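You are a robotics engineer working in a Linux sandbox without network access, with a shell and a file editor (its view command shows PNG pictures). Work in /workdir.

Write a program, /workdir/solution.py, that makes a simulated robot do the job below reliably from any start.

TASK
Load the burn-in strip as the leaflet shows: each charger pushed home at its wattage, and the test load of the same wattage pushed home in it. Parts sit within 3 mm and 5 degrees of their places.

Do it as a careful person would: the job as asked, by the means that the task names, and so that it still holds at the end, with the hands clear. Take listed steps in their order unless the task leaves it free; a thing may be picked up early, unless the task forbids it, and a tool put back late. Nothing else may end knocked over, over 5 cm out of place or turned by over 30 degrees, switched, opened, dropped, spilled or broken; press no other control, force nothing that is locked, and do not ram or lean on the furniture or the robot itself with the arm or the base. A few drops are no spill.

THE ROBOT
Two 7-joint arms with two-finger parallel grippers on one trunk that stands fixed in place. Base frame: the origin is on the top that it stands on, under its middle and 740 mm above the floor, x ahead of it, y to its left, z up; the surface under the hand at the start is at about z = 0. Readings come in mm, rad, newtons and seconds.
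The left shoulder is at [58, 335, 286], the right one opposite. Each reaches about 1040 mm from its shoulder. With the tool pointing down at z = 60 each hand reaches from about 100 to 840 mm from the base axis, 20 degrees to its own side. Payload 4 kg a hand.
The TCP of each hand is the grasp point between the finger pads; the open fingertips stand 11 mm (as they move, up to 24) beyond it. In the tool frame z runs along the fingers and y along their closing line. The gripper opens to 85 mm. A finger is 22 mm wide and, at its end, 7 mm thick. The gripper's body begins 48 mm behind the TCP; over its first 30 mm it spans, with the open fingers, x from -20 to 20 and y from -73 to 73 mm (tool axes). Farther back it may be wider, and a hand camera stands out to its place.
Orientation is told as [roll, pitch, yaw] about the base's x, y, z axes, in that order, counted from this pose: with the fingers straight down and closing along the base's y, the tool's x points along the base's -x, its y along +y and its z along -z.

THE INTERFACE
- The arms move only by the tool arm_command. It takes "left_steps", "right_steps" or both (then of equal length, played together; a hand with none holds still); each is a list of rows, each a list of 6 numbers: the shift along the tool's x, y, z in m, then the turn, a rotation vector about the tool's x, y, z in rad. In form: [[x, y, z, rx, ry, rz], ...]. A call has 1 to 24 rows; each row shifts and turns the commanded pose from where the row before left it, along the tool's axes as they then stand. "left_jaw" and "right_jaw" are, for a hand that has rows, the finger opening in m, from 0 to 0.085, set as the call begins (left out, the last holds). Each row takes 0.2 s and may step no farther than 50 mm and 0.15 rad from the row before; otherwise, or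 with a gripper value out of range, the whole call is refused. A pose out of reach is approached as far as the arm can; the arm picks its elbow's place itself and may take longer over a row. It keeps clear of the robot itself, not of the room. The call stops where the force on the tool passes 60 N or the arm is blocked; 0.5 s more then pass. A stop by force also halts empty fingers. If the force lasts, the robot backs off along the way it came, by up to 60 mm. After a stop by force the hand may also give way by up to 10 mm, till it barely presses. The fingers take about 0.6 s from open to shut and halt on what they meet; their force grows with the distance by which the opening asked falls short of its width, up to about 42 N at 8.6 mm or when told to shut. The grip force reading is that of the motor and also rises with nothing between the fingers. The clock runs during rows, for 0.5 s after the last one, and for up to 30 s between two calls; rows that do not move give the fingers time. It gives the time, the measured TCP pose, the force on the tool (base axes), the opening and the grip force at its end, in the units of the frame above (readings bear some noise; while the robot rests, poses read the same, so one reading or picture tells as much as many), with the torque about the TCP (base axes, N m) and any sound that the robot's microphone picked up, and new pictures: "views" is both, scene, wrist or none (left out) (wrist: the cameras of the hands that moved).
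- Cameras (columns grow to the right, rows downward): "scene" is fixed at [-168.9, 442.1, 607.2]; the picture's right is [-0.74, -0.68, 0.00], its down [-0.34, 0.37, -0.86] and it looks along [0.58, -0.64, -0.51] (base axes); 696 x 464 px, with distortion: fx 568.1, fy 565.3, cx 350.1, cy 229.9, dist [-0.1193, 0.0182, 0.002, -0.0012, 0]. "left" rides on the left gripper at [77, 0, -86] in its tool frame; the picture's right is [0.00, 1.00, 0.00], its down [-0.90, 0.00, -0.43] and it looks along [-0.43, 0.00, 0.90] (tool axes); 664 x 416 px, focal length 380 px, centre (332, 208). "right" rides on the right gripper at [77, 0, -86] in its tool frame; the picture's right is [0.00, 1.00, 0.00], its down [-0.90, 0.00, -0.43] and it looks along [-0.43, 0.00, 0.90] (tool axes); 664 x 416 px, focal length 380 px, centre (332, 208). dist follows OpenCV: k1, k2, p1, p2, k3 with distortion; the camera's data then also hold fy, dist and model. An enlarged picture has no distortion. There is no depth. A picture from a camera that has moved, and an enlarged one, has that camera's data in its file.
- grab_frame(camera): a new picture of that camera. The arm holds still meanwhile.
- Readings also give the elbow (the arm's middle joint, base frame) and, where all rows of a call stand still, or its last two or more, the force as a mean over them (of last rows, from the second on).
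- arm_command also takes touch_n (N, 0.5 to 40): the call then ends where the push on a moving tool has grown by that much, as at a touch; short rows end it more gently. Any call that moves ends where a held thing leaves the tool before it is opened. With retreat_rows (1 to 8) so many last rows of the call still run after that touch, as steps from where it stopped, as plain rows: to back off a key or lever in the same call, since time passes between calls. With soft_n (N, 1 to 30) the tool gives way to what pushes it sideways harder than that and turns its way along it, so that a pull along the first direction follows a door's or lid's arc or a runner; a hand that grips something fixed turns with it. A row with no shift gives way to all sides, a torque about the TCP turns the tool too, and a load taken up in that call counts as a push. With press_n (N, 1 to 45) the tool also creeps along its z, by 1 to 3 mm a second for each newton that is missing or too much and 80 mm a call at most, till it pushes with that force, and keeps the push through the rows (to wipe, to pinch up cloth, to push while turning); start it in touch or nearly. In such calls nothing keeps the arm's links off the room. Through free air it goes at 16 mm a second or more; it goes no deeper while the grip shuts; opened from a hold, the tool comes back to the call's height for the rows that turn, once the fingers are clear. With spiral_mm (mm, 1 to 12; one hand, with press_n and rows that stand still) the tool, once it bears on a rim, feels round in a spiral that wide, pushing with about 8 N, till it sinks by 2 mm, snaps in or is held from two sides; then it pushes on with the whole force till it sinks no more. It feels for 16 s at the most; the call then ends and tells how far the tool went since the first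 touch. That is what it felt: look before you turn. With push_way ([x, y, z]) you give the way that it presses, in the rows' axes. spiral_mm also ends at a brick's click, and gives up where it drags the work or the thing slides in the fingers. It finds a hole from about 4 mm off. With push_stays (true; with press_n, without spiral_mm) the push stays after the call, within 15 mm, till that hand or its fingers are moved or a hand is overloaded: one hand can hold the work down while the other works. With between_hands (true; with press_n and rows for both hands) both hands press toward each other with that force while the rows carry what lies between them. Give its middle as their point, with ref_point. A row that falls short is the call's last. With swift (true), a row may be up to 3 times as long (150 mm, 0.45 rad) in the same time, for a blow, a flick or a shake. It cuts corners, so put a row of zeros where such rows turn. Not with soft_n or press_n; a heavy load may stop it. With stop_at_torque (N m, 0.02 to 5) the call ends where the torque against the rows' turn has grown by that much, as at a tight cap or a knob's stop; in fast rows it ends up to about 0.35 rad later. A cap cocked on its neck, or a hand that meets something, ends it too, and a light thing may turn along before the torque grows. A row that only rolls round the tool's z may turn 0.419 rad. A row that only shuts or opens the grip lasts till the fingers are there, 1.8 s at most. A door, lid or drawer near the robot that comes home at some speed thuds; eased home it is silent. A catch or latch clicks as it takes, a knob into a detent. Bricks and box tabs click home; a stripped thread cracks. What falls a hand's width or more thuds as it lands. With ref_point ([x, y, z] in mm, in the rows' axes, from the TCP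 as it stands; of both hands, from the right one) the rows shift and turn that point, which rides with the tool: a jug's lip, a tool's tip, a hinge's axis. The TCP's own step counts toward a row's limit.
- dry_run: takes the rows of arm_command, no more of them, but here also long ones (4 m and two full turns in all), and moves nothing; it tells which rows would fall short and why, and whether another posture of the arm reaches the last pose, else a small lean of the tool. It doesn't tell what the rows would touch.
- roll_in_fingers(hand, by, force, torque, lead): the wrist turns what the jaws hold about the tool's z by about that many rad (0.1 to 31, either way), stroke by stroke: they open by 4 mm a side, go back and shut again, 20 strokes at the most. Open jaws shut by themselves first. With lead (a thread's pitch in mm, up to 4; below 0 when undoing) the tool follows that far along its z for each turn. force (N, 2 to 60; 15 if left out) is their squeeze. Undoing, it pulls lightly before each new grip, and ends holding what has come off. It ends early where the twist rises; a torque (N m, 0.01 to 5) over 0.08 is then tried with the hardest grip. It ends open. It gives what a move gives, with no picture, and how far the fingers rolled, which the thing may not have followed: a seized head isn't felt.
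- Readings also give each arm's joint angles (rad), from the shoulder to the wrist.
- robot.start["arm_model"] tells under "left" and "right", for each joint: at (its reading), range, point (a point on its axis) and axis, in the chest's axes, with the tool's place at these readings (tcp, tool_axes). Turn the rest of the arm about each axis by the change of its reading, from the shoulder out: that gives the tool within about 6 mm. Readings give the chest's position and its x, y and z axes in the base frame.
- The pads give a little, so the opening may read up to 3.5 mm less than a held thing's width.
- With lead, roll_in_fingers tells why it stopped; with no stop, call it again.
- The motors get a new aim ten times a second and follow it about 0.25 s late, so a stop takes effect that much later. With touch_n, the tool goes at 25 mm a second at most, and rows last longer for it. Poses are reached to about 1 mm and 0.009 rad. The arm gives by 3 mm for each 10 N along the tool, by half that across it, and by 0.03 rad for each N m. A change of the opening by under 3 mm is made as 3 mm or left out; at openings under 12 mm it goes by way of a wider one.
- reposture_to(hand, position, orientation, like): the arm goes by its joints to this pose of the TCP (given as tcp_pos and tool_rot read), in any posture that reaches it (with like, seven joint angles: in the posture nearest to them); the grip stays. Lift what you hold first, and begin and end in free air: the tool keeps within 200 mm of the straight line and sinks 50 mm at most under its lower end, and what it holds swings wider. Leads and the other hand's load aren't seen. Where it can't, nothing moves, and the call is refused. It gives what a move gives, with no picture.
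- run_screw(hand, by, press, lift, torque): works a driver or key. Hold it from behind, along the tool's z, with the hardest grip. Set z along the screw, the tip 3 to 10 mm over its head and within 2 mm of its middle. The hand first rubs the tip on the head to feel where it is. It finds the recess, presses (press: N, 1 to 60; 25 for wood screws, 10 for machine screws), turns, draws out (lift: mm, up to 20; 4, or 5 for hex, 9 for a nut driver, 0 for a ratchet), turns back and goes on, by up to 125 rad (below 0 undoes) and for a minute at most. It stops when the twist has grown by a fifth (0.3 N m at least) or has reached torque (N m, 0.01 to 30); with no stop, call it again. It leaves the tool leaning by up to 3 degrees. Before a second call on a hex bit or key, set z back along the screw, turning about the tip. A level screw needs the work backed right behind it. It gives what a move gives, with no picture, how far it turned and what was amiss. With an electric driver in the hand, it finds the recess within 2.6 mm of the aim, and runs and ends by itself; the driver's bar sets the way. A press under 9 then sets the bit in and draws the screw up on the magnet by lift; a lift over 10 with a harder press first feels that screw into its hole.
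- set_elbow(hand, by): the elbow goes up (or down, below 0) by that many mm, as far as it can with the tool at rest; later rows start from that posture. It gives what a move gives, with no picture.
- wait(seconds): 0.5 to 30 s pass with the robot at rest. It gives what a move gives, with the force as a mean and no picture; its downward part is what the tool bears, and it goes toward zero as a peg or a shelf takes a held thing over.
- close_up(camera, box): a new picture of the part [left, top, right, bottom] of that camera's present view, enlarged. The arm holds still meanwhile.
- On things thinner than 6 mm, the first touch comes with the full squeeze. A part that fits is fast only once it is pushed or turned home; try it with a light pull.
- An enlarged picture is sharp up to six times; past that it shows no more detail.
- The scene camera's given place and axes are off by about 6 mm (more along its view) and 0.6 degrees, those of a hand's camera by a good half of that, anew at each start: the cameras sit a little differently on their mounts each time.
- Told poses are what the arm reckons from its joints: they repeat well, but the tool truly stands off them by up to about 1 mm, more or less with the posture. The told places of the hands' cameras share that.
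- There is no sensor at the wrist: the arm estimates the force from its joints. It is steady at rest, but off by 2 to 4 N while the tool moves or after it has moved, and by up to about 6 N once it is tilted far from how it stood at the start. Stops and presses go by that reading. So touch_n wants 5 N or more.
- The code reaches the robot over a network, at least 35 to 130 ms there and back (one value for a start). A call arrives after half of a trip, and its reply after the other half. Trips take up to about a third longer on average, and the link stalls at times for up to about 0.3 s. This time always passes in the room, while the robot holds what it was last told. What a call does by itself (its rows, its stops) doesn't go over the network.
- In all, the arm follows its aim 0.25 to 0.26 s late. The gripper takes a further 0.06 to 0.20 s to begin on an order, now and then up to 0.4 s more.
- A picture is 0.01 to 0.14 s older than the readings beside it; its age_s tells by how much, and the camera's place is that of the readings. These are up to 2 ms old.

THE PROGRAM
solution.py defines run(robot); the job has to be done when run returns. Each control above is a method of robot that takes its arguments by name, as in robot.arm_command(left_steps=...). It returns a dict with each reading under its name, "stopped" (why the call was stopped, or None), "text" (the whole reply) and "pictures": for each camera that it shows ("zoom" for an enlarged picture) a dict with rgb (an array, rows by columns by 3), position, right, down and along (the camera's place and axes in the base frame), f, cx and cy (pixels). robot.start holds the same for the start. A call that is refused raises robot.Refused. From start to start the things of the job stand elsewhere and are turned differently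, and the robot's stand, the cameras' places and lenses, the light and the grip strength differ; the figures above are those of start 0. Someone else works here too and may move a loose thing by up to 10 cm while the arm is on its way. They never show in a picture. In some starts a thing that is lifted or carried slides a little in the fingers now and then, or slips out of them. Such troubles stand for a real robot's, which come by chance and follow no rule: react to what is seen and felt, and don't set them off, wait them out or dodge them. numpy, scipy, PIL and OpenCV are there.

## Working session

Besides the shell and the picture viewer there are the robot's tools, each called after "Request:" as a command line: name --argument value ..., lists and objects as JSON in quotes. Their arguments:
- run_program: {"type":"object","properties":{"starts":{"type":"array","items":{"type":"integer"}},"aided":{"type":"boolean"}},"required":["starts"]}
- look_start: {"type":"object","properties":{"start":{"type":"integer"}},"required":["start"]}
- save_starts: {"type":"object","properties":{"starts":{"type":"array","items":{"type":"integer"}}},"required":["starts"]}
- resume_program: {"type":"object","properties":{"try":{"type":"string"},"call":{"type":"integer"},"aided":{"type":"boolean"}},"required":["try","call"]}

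Start 0 reads:
clock: 0.0
left_tcp_pos: [430.2, 163.1, 325.5]
left_tool_rot: [0.0, 0.0, 0.002]
left_ft_force: [0.0, 0.0, 0.0]
left_wrist_torque: [0.0, 0.0, 0.0]
left_opening: 85.1
left_grip_force: 0.0
left_joint angles: [-0.3, 0.408, -1.065, 1.506, 0.358, 1.438, 2.363]
left_elbow: [212.0, 385.9, 674.0]
right_tcp_pos: [473.3, -268.1, 270.6]
right_tool_rot: [0.001, -0.002, 0.0]
right_ft_force: [0.0, 0.0, 0.0]
right_wrist_torque: [0.0, 0.0, 0.0]
right_opening: 85.1
right_grip_force: 0.1
right_joint angles: [-0.63, 0.602, -1.278, 1.602, 0.585, 1.379, 2.428]
right_elbow: [242.9, -476.0, 636.0]
chest position: [0.0, 0.0, 285.9]
chest axes: [[1.0, 0.0004, 0.0], [-0.0004, 1.0, 0.0], [0.0, 0.0, 1.0]]
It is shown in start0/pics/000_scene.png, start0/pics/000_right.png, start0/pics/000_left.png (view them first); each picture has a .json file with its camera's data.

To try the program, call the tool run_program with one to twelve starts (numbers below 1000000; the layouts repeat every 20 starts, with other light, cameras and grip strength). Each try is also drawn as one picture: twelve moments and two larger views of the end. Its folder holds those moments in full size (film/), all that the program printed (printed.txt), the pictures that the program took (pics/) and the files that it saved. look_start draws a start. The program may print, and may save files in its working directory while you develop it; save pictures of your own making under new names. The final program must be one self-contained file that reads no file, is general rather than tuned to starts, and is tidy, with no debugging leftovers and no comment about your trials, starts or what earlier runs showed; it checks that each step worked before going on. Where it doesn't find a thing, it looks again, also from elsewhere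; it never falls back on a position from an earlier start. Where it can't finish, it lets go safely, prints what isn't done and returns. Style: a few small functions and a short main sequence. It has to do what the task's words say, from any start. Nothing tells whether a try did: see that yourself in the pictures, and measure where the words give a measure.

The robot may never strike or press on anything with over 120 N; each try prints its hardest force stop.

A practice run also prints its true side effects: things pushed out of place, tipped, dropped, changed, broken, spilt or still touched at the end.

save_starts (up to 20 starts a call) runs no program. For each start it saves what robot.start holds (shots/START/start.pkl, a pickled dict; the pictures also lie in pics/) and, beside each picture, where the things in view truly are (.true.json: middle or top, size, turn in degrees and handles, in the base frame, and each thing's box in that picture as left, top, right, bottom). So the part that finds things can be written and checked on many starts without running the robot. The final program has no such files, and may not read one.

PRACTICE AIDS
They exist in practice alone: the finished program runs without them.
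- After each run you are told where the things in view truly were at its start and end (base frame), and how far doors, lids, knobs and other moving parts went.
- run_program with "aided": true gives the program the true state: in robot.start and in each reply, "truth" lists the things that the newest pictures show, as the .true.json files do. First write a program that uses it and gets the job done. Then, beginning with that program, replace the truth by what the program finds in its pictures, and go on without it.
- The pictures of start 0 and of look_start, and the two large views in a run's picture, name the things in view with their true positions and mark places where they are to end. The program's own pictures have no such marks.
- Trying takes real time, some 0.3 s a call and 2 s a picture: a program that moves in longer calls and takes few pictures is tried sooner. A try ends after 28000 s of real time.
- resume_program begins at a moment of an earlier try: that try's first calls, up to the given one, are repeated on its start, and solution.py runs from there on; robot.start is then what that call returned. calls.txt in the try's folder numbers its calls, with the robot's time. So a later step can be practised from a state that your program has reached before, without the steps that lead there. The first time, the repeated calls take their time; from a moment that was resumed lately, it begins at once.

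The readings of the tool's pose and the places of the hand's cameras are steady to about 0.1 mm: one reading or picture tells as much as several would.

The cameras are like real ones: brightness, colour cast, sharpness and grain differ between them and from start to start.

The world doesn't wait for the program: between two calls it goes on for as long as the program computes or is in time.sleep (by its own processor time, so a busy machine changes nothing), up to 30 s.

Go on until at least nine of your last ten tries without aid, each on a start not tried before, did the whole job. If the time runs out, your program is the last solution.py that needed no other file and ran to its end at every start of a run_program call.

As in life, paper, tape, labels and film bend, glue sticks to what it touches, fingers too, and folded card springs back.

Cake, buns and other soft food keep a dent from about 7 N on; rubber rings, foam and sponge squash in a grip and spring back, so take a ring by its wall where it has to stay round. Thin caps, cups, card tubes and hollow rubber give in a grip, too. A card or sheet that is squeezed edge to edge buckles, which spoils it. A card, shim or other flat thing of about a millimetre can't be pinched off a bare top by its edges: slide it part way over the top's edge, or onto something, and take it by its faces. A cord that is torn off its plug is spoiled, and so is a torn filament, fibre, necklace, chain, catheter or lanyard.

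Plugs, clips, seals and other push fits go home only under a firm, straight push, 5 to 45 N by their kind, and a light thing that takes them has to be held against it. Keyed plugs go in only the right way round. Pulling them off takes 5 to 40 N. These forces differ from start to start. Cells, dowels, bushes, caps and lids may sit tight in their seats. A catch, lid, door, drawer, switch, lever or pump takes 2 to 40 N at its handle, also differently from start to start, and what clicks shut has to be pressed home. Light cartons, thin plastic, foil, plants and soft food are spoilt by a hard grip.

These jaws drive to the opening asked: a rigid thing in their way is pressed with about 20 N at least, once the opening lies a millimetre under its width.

```bash
cd /workdir; ls -laR . | head -50; cat start0/pics/*.json
```

```text
.:
total 16
drwxr-xr-x  4 agent agent 4096 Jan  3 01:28 .
drwxr-xr-x 22 root  root  4096 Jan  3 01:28 ..
drwxr-xr-x  2 agent agent 4096 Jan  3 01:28 pics
drwxr-xr-x  3 agent agent 4096 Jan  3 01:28 start0

./pics:
total 8
drwxr-xr-x 2 agent agent 4096 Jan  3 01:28 .
drwxr-xr-x 4 agent agent 4096 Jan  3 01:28 ..

./start0:
total 12
drwxr-xr-x 3 agent agent 4096 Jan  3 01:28 .
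drwxr-xr-x 4 agent agent 4096 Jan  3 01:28 ..
drwxr-xr-x 2 agent agent 4096 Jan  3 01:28 pics

./start0/pics:
total 1128
drwxr-xr-x 2 agent agent   4096 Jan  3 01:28 .
drwxr-xr-x 3 agent agent   4096 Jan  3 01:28 ..
-rw-r--r-- 1 agent agent    193 Jan  1  1970 000_left.json
-rw-r--r-- 1 agent agent 311811 Jan  1  1970 000_left.png
-rw-r--r-- 1 agent agent    193 Jan  1  1970 000_right.json
-rw-r--r-- 1 agent agent 377239 Jan  1  1970 000_right.png
-rw-r--r-- 1 agent agent    272 Jan  1  1970 000_scene.json
-rw-r--r-- 1 agent agent 434291 Jan  1  1970 000_scene.png
{"position": [353.7, 163.2, 410.7], "right": [-0.001, 1.0, -0.0007], "down": [0.9029, 0.0011, 0.4298], "along": [0.4298, -0.0002, -0.9029], "f": 379.6, "cx": 332.0, "cy": 208.0, "age_s": 0.013}{"position": [396.7, -267.9, 356.9], "right": [0.0003, 1.0, 0.0014], "down": [0.9025, -0.0009, 0.4307], "along": [0.4307, 0.0011, -0.9025], "f": 379.6, "cx": 332.0, "cy": 208.0, "age_s": 0.048}{"position": [-168.9, 442.1, 607.2], "right": [-0.7369, -0.676, 0.0], "down": [-0.3422, 0.373, -0.8624], "along": [0.583, -0.6355, -0.5062], "f": 568.1, "cx": 350.1, "cy": 229.9, "fy": 565.3, "dist": [-0.1193, 0.0182, 0.002, -0.0012, 0], "model": "radial", "age_s": 0.063}
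```

View /workdir/start0/pics/000_scene.png

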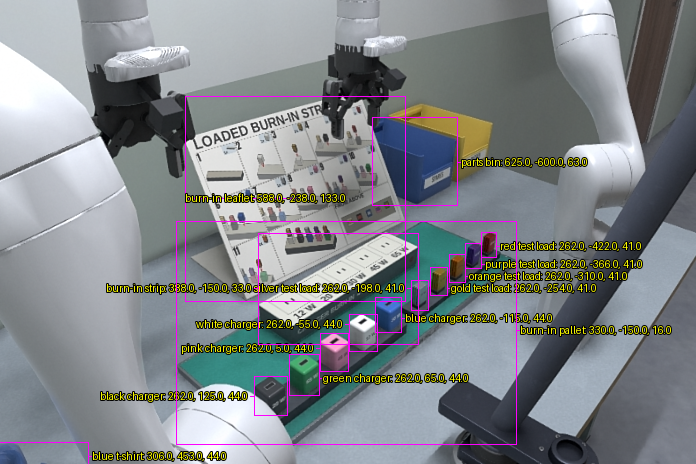

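View /workdir/start0/pics/000_right.png

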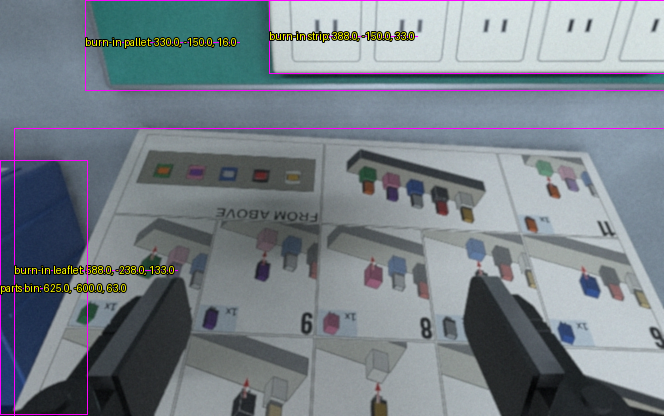

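View /workdir/start0/pics/000_left.png

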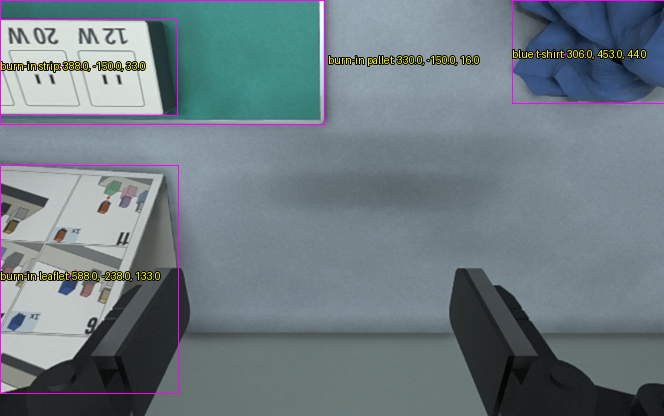

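Request:
save_starts --starts '[0,1,2,3,4,5,6,7,8,9]'

```text
shots/0: start.pkl, pics/000_scene.true.json, pics/000_right.true.json, pics/000_left.true.json
shots/1: start.pkl, pics/000_scene.true.json, pics/000_right.true.json, pics/000_left.true.json
shots/2: start.pkl, pics/000_scene.true.json, pics/000_right.true.json, pics/000_left.true.json
shots/3: start.pkl, pics/000_scene.true.json, pics/000_right.true.json, pics/000_left.true.json
shots/4: start.pkl, pics/000_scene.true.json, pics/000_right.true.json, pics/000_left.true.json
shots/5: start.pkl, pics/000_scene.true.json, pics/000_right.true.json, pics/000_left.true.json
shots/6: start.pkl, pics/000_scene.true.json, pics/000_right.true.json, pics/000_left.true.json
shots/7: start.pkl, pics/000_scene.true.json, pics/000_right.true.json, pics/000_left.true.json
shots/8: start.pkl, pics/000_scene.true.json, pics/000_right.true.json, pics/000_left.true.json
shots/9: start.pkl, pics/000_scene.true.json, pics/000_right.true.json, pics/000_left.true.json
```

Request:
look_start --start 1

```text
clock: 0.0
left_tcp_pos: [456.1, 59.2, 374.8]
left_tool_rot: [0.0, 0.0, 0.0]
left_ft_force: [0.0, 0.0, 0.0]
left_wrist_torque: [0.0, 0.0, 0.0]
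left_opening: 85.1
left_grip_force: 0.1
left_joint angles: [0.463, 0.417, -0.232, 1.122, 0.093, 1.611, 2.471]
left_elbow: [213.9, 259.9, 671.0]
right_tcp_pos: [458.2, -292.5, 325.6]
right_tool_rot: [0.0, 0.0, 0.0]
right_ft_force: [0.0, 0.0, 0.0]
right_wrist_torque: [0.0, 0.0, 0.0]
right_opening: 85.1
right_grip_force: 0.0
right_joint angles: [-0.763, 0.595, -1.461, 1.522, 0.59, 1.55, 2.452]
right_elbow: [219.0, -496.9, 638.0]
chest position: [0.1, -0.1, 285.9]
chest axes: [[1.0, 0.0004, 0.0], [-0.0004, 1.0, 0.0], [0.0, 0.0, 1.0]]
pictures: runs/002_start1/pics/000_scene.png, runs/002_start1/pics/000_right.png, runs/002_start1/pics/000_left.png
```

```bash
cd /workdir; ls shots/0 shots/0/pics; python3 -c "
import json
for s in [0,1]:
  d=json.load(open(f'shots/{s}/pics/000_scene.true.json'))
  print(json.dumps(d) if not isinstance(d,list) else '\n'.join(json.dumps(x) for x in d))
import pickle
d=pickle.load(open('shots/0/start.pkl','rb'))
for k,v in d.items():
  if k!='pictures': print(k,v)
print({k:list(v.keys()) for k,v in d['pictures'].items()})
"; nproc; python3 -c "import cv2,scipy,numpy;print(cv2.__version__,scipy.__version__,numpy.__version__)"; pip list 2>/dev/null; fc-list | head
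```

```text
shots/0:
pics
start.pkl

shots/0/pics:
000_left.json
000_left.png
000_left.true.json
000_right.json
000_right.png
000_right.true.json
000_scene.json
000_scene.png
000_scene.true.json
{"time_s": 0.0, "things": [{"name": "white charger", "centre": [262.0, -55.0, 44.0], "size": [30.0, 32.0, 58.0], "yaw": -90.0, "tilt": 0, "foot_top_z": [15.0, 73.0], "box": [349, 314, 377, 351]}, {"name": "gold test load", "centre": [262.0, -254.0, 41.0], "size": [24.0, 15.0, 51.0], "yaw": -90.0, "tilt": 0, "foot_top_z": [15.0, 66.0], "box": [430, 267, 447, 295]}, {"name": "black charger", "centre": [262.0, 125.0, 44.0], "size": [30.0, 32.0, 58.0], "yaw": -90.0, "tilt": 0, "foot_top_z": [15.0, 73.0], "box": [254, 376, 287, 415]}, {"name": "red test load", "centre": [262.0, -422.0, 41.0], "size": [24.0, 15.0, 51.0], "yaw": -90.0, "tilt": 0, "foot_top_z": [15.0, 66.0], "box": [481, 232, 496, 257]}, {"name": "blue charger", "centre": [262.0, -115.0, 44.0], "size": [30.0, 32.0, 58.0], "yaw": -90.0, "tilt": 0, "foot_top_z": [15.0, 73.0], "box": [375, 297, 401, 332]}, {"name": "silver test load", "centre": [262.0, -198.0, 41.0], "size": [24.0, 15.0, 51.0], "yaw": -90.0, "tilt": 0, "foot_top_z": [15.0, 66.0], "box": [411, 280, 428, 310]}, {"name": "pink charger", "centre": [262.0, 5.0, 44.0], "size": [30.0, 32.0, 58.0], "yaw": -90.0, "tilt": 0, "foot_top_z": [15.0, 73.0], "box": [320, 333, 348, 371]}, {"name": "purple test load", "centre": [262.0, -366.0, 41.0], "size": [24.0, 15.0, 51.0], "yaw": -90.0, "tilt": 0, "foot_top_z": [15.0, 66.0], "box": [465, 243, 481, 268]}, {"name": "green charger", "centre": [262.0, 65.0, 44.0], "size": [30.0, 32.0, 58.0], "yaw": -90.0, "tilt": 0, "foot_top_z": [15.0, 73.0], "box": [289, 354, 319, 395]}, {"name": "orange test load", "centre": [262.0, -310.0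, 41.0], "size": [24.0, 15.0, 51.0], "yaw": -90.0, "tilt": 0, "foot_top_z": [15.0, 66.0], "box": [449, 254, 465, 282]}, {"name": "burn-in leaflet", "centre": [588.0, -238.0, 133.0], "size": [420.0, 193.0, 265.0], "yaw": -93.0, "tilt": 0, "foot_top_z": [0.0, 265.0], "box": [185, 96, 405, 301]}, {"name": "burn-in strip", "centre": [388.0, -150.0, 33.0], "size": [320.0, 80.0, 42.0], "yaw": -90.0, "tilt": 0, "foot_top_z": [12.0, 54.0], "box": [258, 233, 418, 344]}, {"name": "burn-in pallet", "centre": [330.0, -150.0, 16.0], "size": [620.0, 230.0, 31.0], "yaw": -90.0, "tilt": 0, "foot_top_z": [0.0, 31.0], "box": [176, 221, 516, 444]}, {"name": "blue t-shirt", "centre": [306.0, 453.0, 44.0], "corners": [[217.0, 524.0, 3.0], [240.0, 308.0, 7.0], [415.0, 382.0, 10.0], [370.0, 528.0, 62.0]], "top_z": 144.0, "own_corners": [[213.0, 445.0, 3.0], [317.0, 471.0, 2.0], [226.0, 328.0, 12.0], [239.0, 512.0, 1.0]], "lies_open": 0.12, "neck": [416.0, 422.0, 4.0], "box": [-11, 442, 88, 472]}, {"name": "parts bin", "centre": [625.0, -600.0, 63.0], "size": [150.0, 235.0, 125.0], "yaw": -90.0, "tilt": 0, "foot_top_z": [0.0, 125.0], "handles": [[511.0, -600.0, 65.0]], "box": [372, 117, 457, 205]}]}
{"time_s": 0.0, "things": [{"name": "gold test load", "centre": [262.0, -304.0, 41.0], "size": [24.0, 15.0, 51.0], "yaw": -90.0, "tilt": 0, "foot_top_z": [15.0, 66.0], "box": [363, 258, 370, 268]}, {"name": "black charger", "centre": [262.0, 75.0, 44.0], "size": [30.0, 32.0, 58.0], "yaw": -90.0, "tilt": 0, "foot_top_z": [15.0, 73.0], "box": [317, 242, 323, 251]}, {"name": "red test load", "centre": [262.0, -472.0, 41.0], "size": [24.0, 15.0, 51.0], "yaw": -90.0, "tilt": 0, "foot_top_z": [15.0, 66.0], "box": [387, 266, 392, 276]}, {"name": "blue charger", "centre": [262.0, -165.0, 44.0], "size": [30.0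, 32.0, 58.0], "yaw": -90.0, "tilt": 0, "foot_top_z": [15.0, 73.0], "box": [345, 251, 353, 261]}, {"name": "silver test load", "centre": [262.0, -248.0, 41.0], "size": [24.0, 15.0, 51.0], "yaw": -90.0, "tilt": 0, "foot_top_z": [15.0, 66.0], "box": [356, 255, 362, 266]}, {"name": "purple test load", "centre": [262.0, -416.0, 41.0], "size": [24.0, 15.0, 51.0], "yaw": -90.0, "tilt": 0, "foot_top_z": [15.0, 66.0], "box": [379, 263, 385, 274]}, {"name": "orange test load", "centre": [262.0, -360.0, 41.0], "size": [24.0, 15.0, 51.0], "yaw": -90.0, "tilt": 0, "foot_top_z": [15.0, 66.0], "box": [371, 261, 377, 270]}, {"name": "burn-in leaflet", "centre": [599.0, -154.0, 133.0], "size": [420.0, 193.0, 265.0], "yaw": -94.0, "tilt": 0, "foot_top_z": [0.0, 265.0], "box": [363, 200, 441, 268]}, {"name": "burn-in strip", "centre": [388.0, -200.0, 33.0], "size": [320.0, 80.0, 42.0], "yaw": -90.0, "tilt": 0, "foot_top_z": [12.0, 54.0], "box": [348, 247, 401, 269]}, {"name": "burn-in pallet", "centre": [330.0, -200.0, 16.0], "size": [620.0, 230.0, 31.0], "yaw": -90.0, "tilt": 0, "foot_top_z": [0.0, 31.0], "box": [311, 248, 426, 284]}]}
stopped None
text clock: 0.0
left_tcp_pos: [430.2, 163.1, 325.5]
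left_tool_rot: [0.0, 0.0, 0.002]
left_ft_force: [0.0, 0.0, 0.0]
left_wrist_torque: [0.0, 0.0, 0.0]
left_opening: 85.1
left_grip_force: 0.0
left_joint angles: [-0.3, 0.408, -1.065, 1.506, 0.358, 1.438, 2.363]
left_elbow: [212.0, 385.9, 674.0]
right_tcp_pos: [473.3, -268.1, 270.6]
right_tool_rot: [0.001, -0.002, 0.0]
right_ft_force: [0.0, 0.0, 0.0]
right_wrist_torque: [0.0, 0.0, 0.0]
right_opening: 85.1
right_grip_force: 0.1
right_joint angles: [-0.63, 0.602, -1.278, 1.602, 0.585, 1.379, 2.428]
right_elbow: [242.9, -476.0, 636.0]
chest position: [0.0, 0.0, 285.9]
chest axes: [[1.0, 0.0004, 0.0], [-0.0004, 1.0, 0.0], [0.0, 0.0, 1.0]]
clock 0.0
left_tcp_pos [430.2, 163.1, 325.5]
left_tool_rot [0.0, 0.0, 0.002]
left_ft_force [0.0, 0.0, 0.0]
left_wrist_torque [0.0, 0.0, 0.0]
left_opening 85.1
left_grip_force 0.0
left_joint angles [-0.3, 0.408, -1.065, 1.506, 0.358, 1.438, 2.363]
left_elbow [212.0, 385.9, 674.0]
right_tcp_pos [473.3, -268.1, 270.6]
right_tool_rot [0.001, -0.002, 0.0]
right_ft_force [0.0, 0.0, 0.0]
right_wrist_torque [0.0, 0.0, 0.0]
right_opening 85.1
right_grip_force 0.1
right_joint angles [-0.63, 0.602, -1.278, 1.602, 0.585, 1.379, 2.428]
right_elbow [242.9, -476.0, 636.0]
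chest position [0.0, 0.0, 285.9]
chest axes [[1.0, 0.0004, 0.0], [-0.0004, 1.0, 0.0], [0.0, 0.0, 1.0]]
arm_model {'left': {'at': [-0.30037, 0.40823, -1.06517, 1.50552, 0.35814, 1.43815, 2.3637], 'range': [[-3.05433, 3.05433], [-2.19911, 2.19911], [-3.05433, 3.05433], [0.03491, 2.53073], [-3.05433, 3.05433], [-2.04204, 2.04204], [-3.05433, 3.05433]], 'point': [[60.0, 330.0, -128.3], [58.4, 335.1, 0.0], [136.3, 365.9, 193.1], [212.1, 386.2, 388.4], [355.5, 236.8, 363.1], [430.2, 163.1, 349.1], [430.1, 162.9, 181.7]], 'axis': [[0.0, 0.0, -1.0], [-0.2958, 0.9552, 0.0], [0.3793, 0.1175, 0.9178], [0.6238, 0.7002, -0.3474], [0.7067, -0.6951, -0.1321], [0.7012, 0.7129, 0.0], [0.0001, -0.0001, -1.0]], 'slides': [False, False, False, False, False, False, False], 'tcp': [430.1, 162.9, 39.6], 'tool_axes': [[-1.0, -0.0007, -0.0001], [-0.0007, 1.0, -0.0001], [0.0001, -0.0001, -1.0]]}, 'right': {'at': [-0.63059, 0.60249, -1.2781, 1.60151, 0.58486, 1.37898, 2.42688], 'range': [[-3.05433, 3.05433], [-2.19911, 2.19911], [-3.05433, 3.05433], [0.03491, 2.53073], [-3.05433, 3.05433], [-2.04204, 2.04204], [-3.05433, 3.05433]], 'point': [[60.0, -330.0, -128.3], [56.8, -334.3, 0.0], [149.4, -409.8, 173.4], [242.7, -475.6, 350.2], [394.4, -337.2, 314.3], [472.9, -268.9, 294.3], [473.0, -268.5, 126.8]], 'axis': [[0.0, 0.0, 1.0], [0.5896, 0.8077, 0.0], [-0.4577, 0.3342, -0.8239], [-0.467, 0.6982, 0.5426], [-0.7422, -0.643, 0.1887], [-0.6547, 0.7559, 0.0005], [-0.0012, -0.0017, 1.0]], 'slides': [False, False, False, False, False, False, False], 'tcp': [473.2, -268.2, -15.2], 'tool_axes': [[-1.0, 0.0008, -0.0012], [0.0008, 1.0, 0.0017], [0.0012, 0.0017, -1.0]]}}
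{'scene': ['position', 'right', 'down', 'along', 'f', 'cx', 'cy', 'fy', 'dist', 'model', 'age_s', 'rgb'], 'right': ['position', 'right', 'down', 'along', 'f', 'cx', 'cy', 'age_s', 'rgb'], 'left': ['position', 'right', 'down', 'along', 'f', 'cx', 'cy', 'age_s', 'rgb']}
2
4.12.0 1.16.1 2.3.5bash: fc-list: command not found
```

View /workdir/runs/002_start1/pics/000_scene.png

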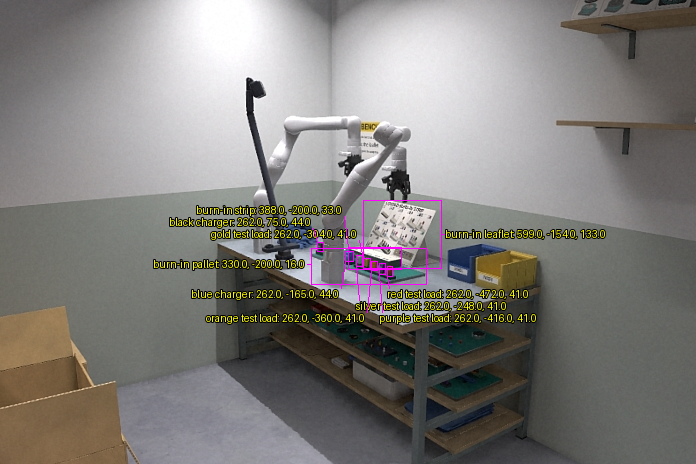

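Request:
save_starts --starts '[10,11,12,13,14,15,16,17,18,19]'

```text
shots/10: start.pkl, pics/000_scene.true.json, pics/000_right.true.json, pics/000_left.true.json
shots/11: start.pkl, pics/000_scene.true.json, pics/000_right.true.json, pics/000_left.true.json
shots/12: start.pkl, pics/000_scene.true.json, pics/000_right.true.json, pics/000_left.true.json
shots/13: start.pkl, pics/000_scene.true.json, pics/000_right.true.json, pics/000_left.true.json
shots/14: start.pkl, pics/000_scene.true.json, pics/000_right.true.json, pics/000_left.true.json
shots/15: start.pkl, pics/000_scene.true.json, pics/000_right.true.json, pics/000_left.true.json
shots/16: start.pkl, pics/000_scene.true.json, pics/000_right.true.json, pics/000_left.true.json
shots/17: start.pkl, pics/000_scene.true.json, pics/000_right.true.json, pics/000_left.true.json
shots/18: start.pkl, pics/000_scene.true.json, pics/000_right.true.json, pics/000_left.true.json
shots/19: start.pkl, pics/000_scene.true.json, pics/000_right.true.json, pics/000_left.true.json
```

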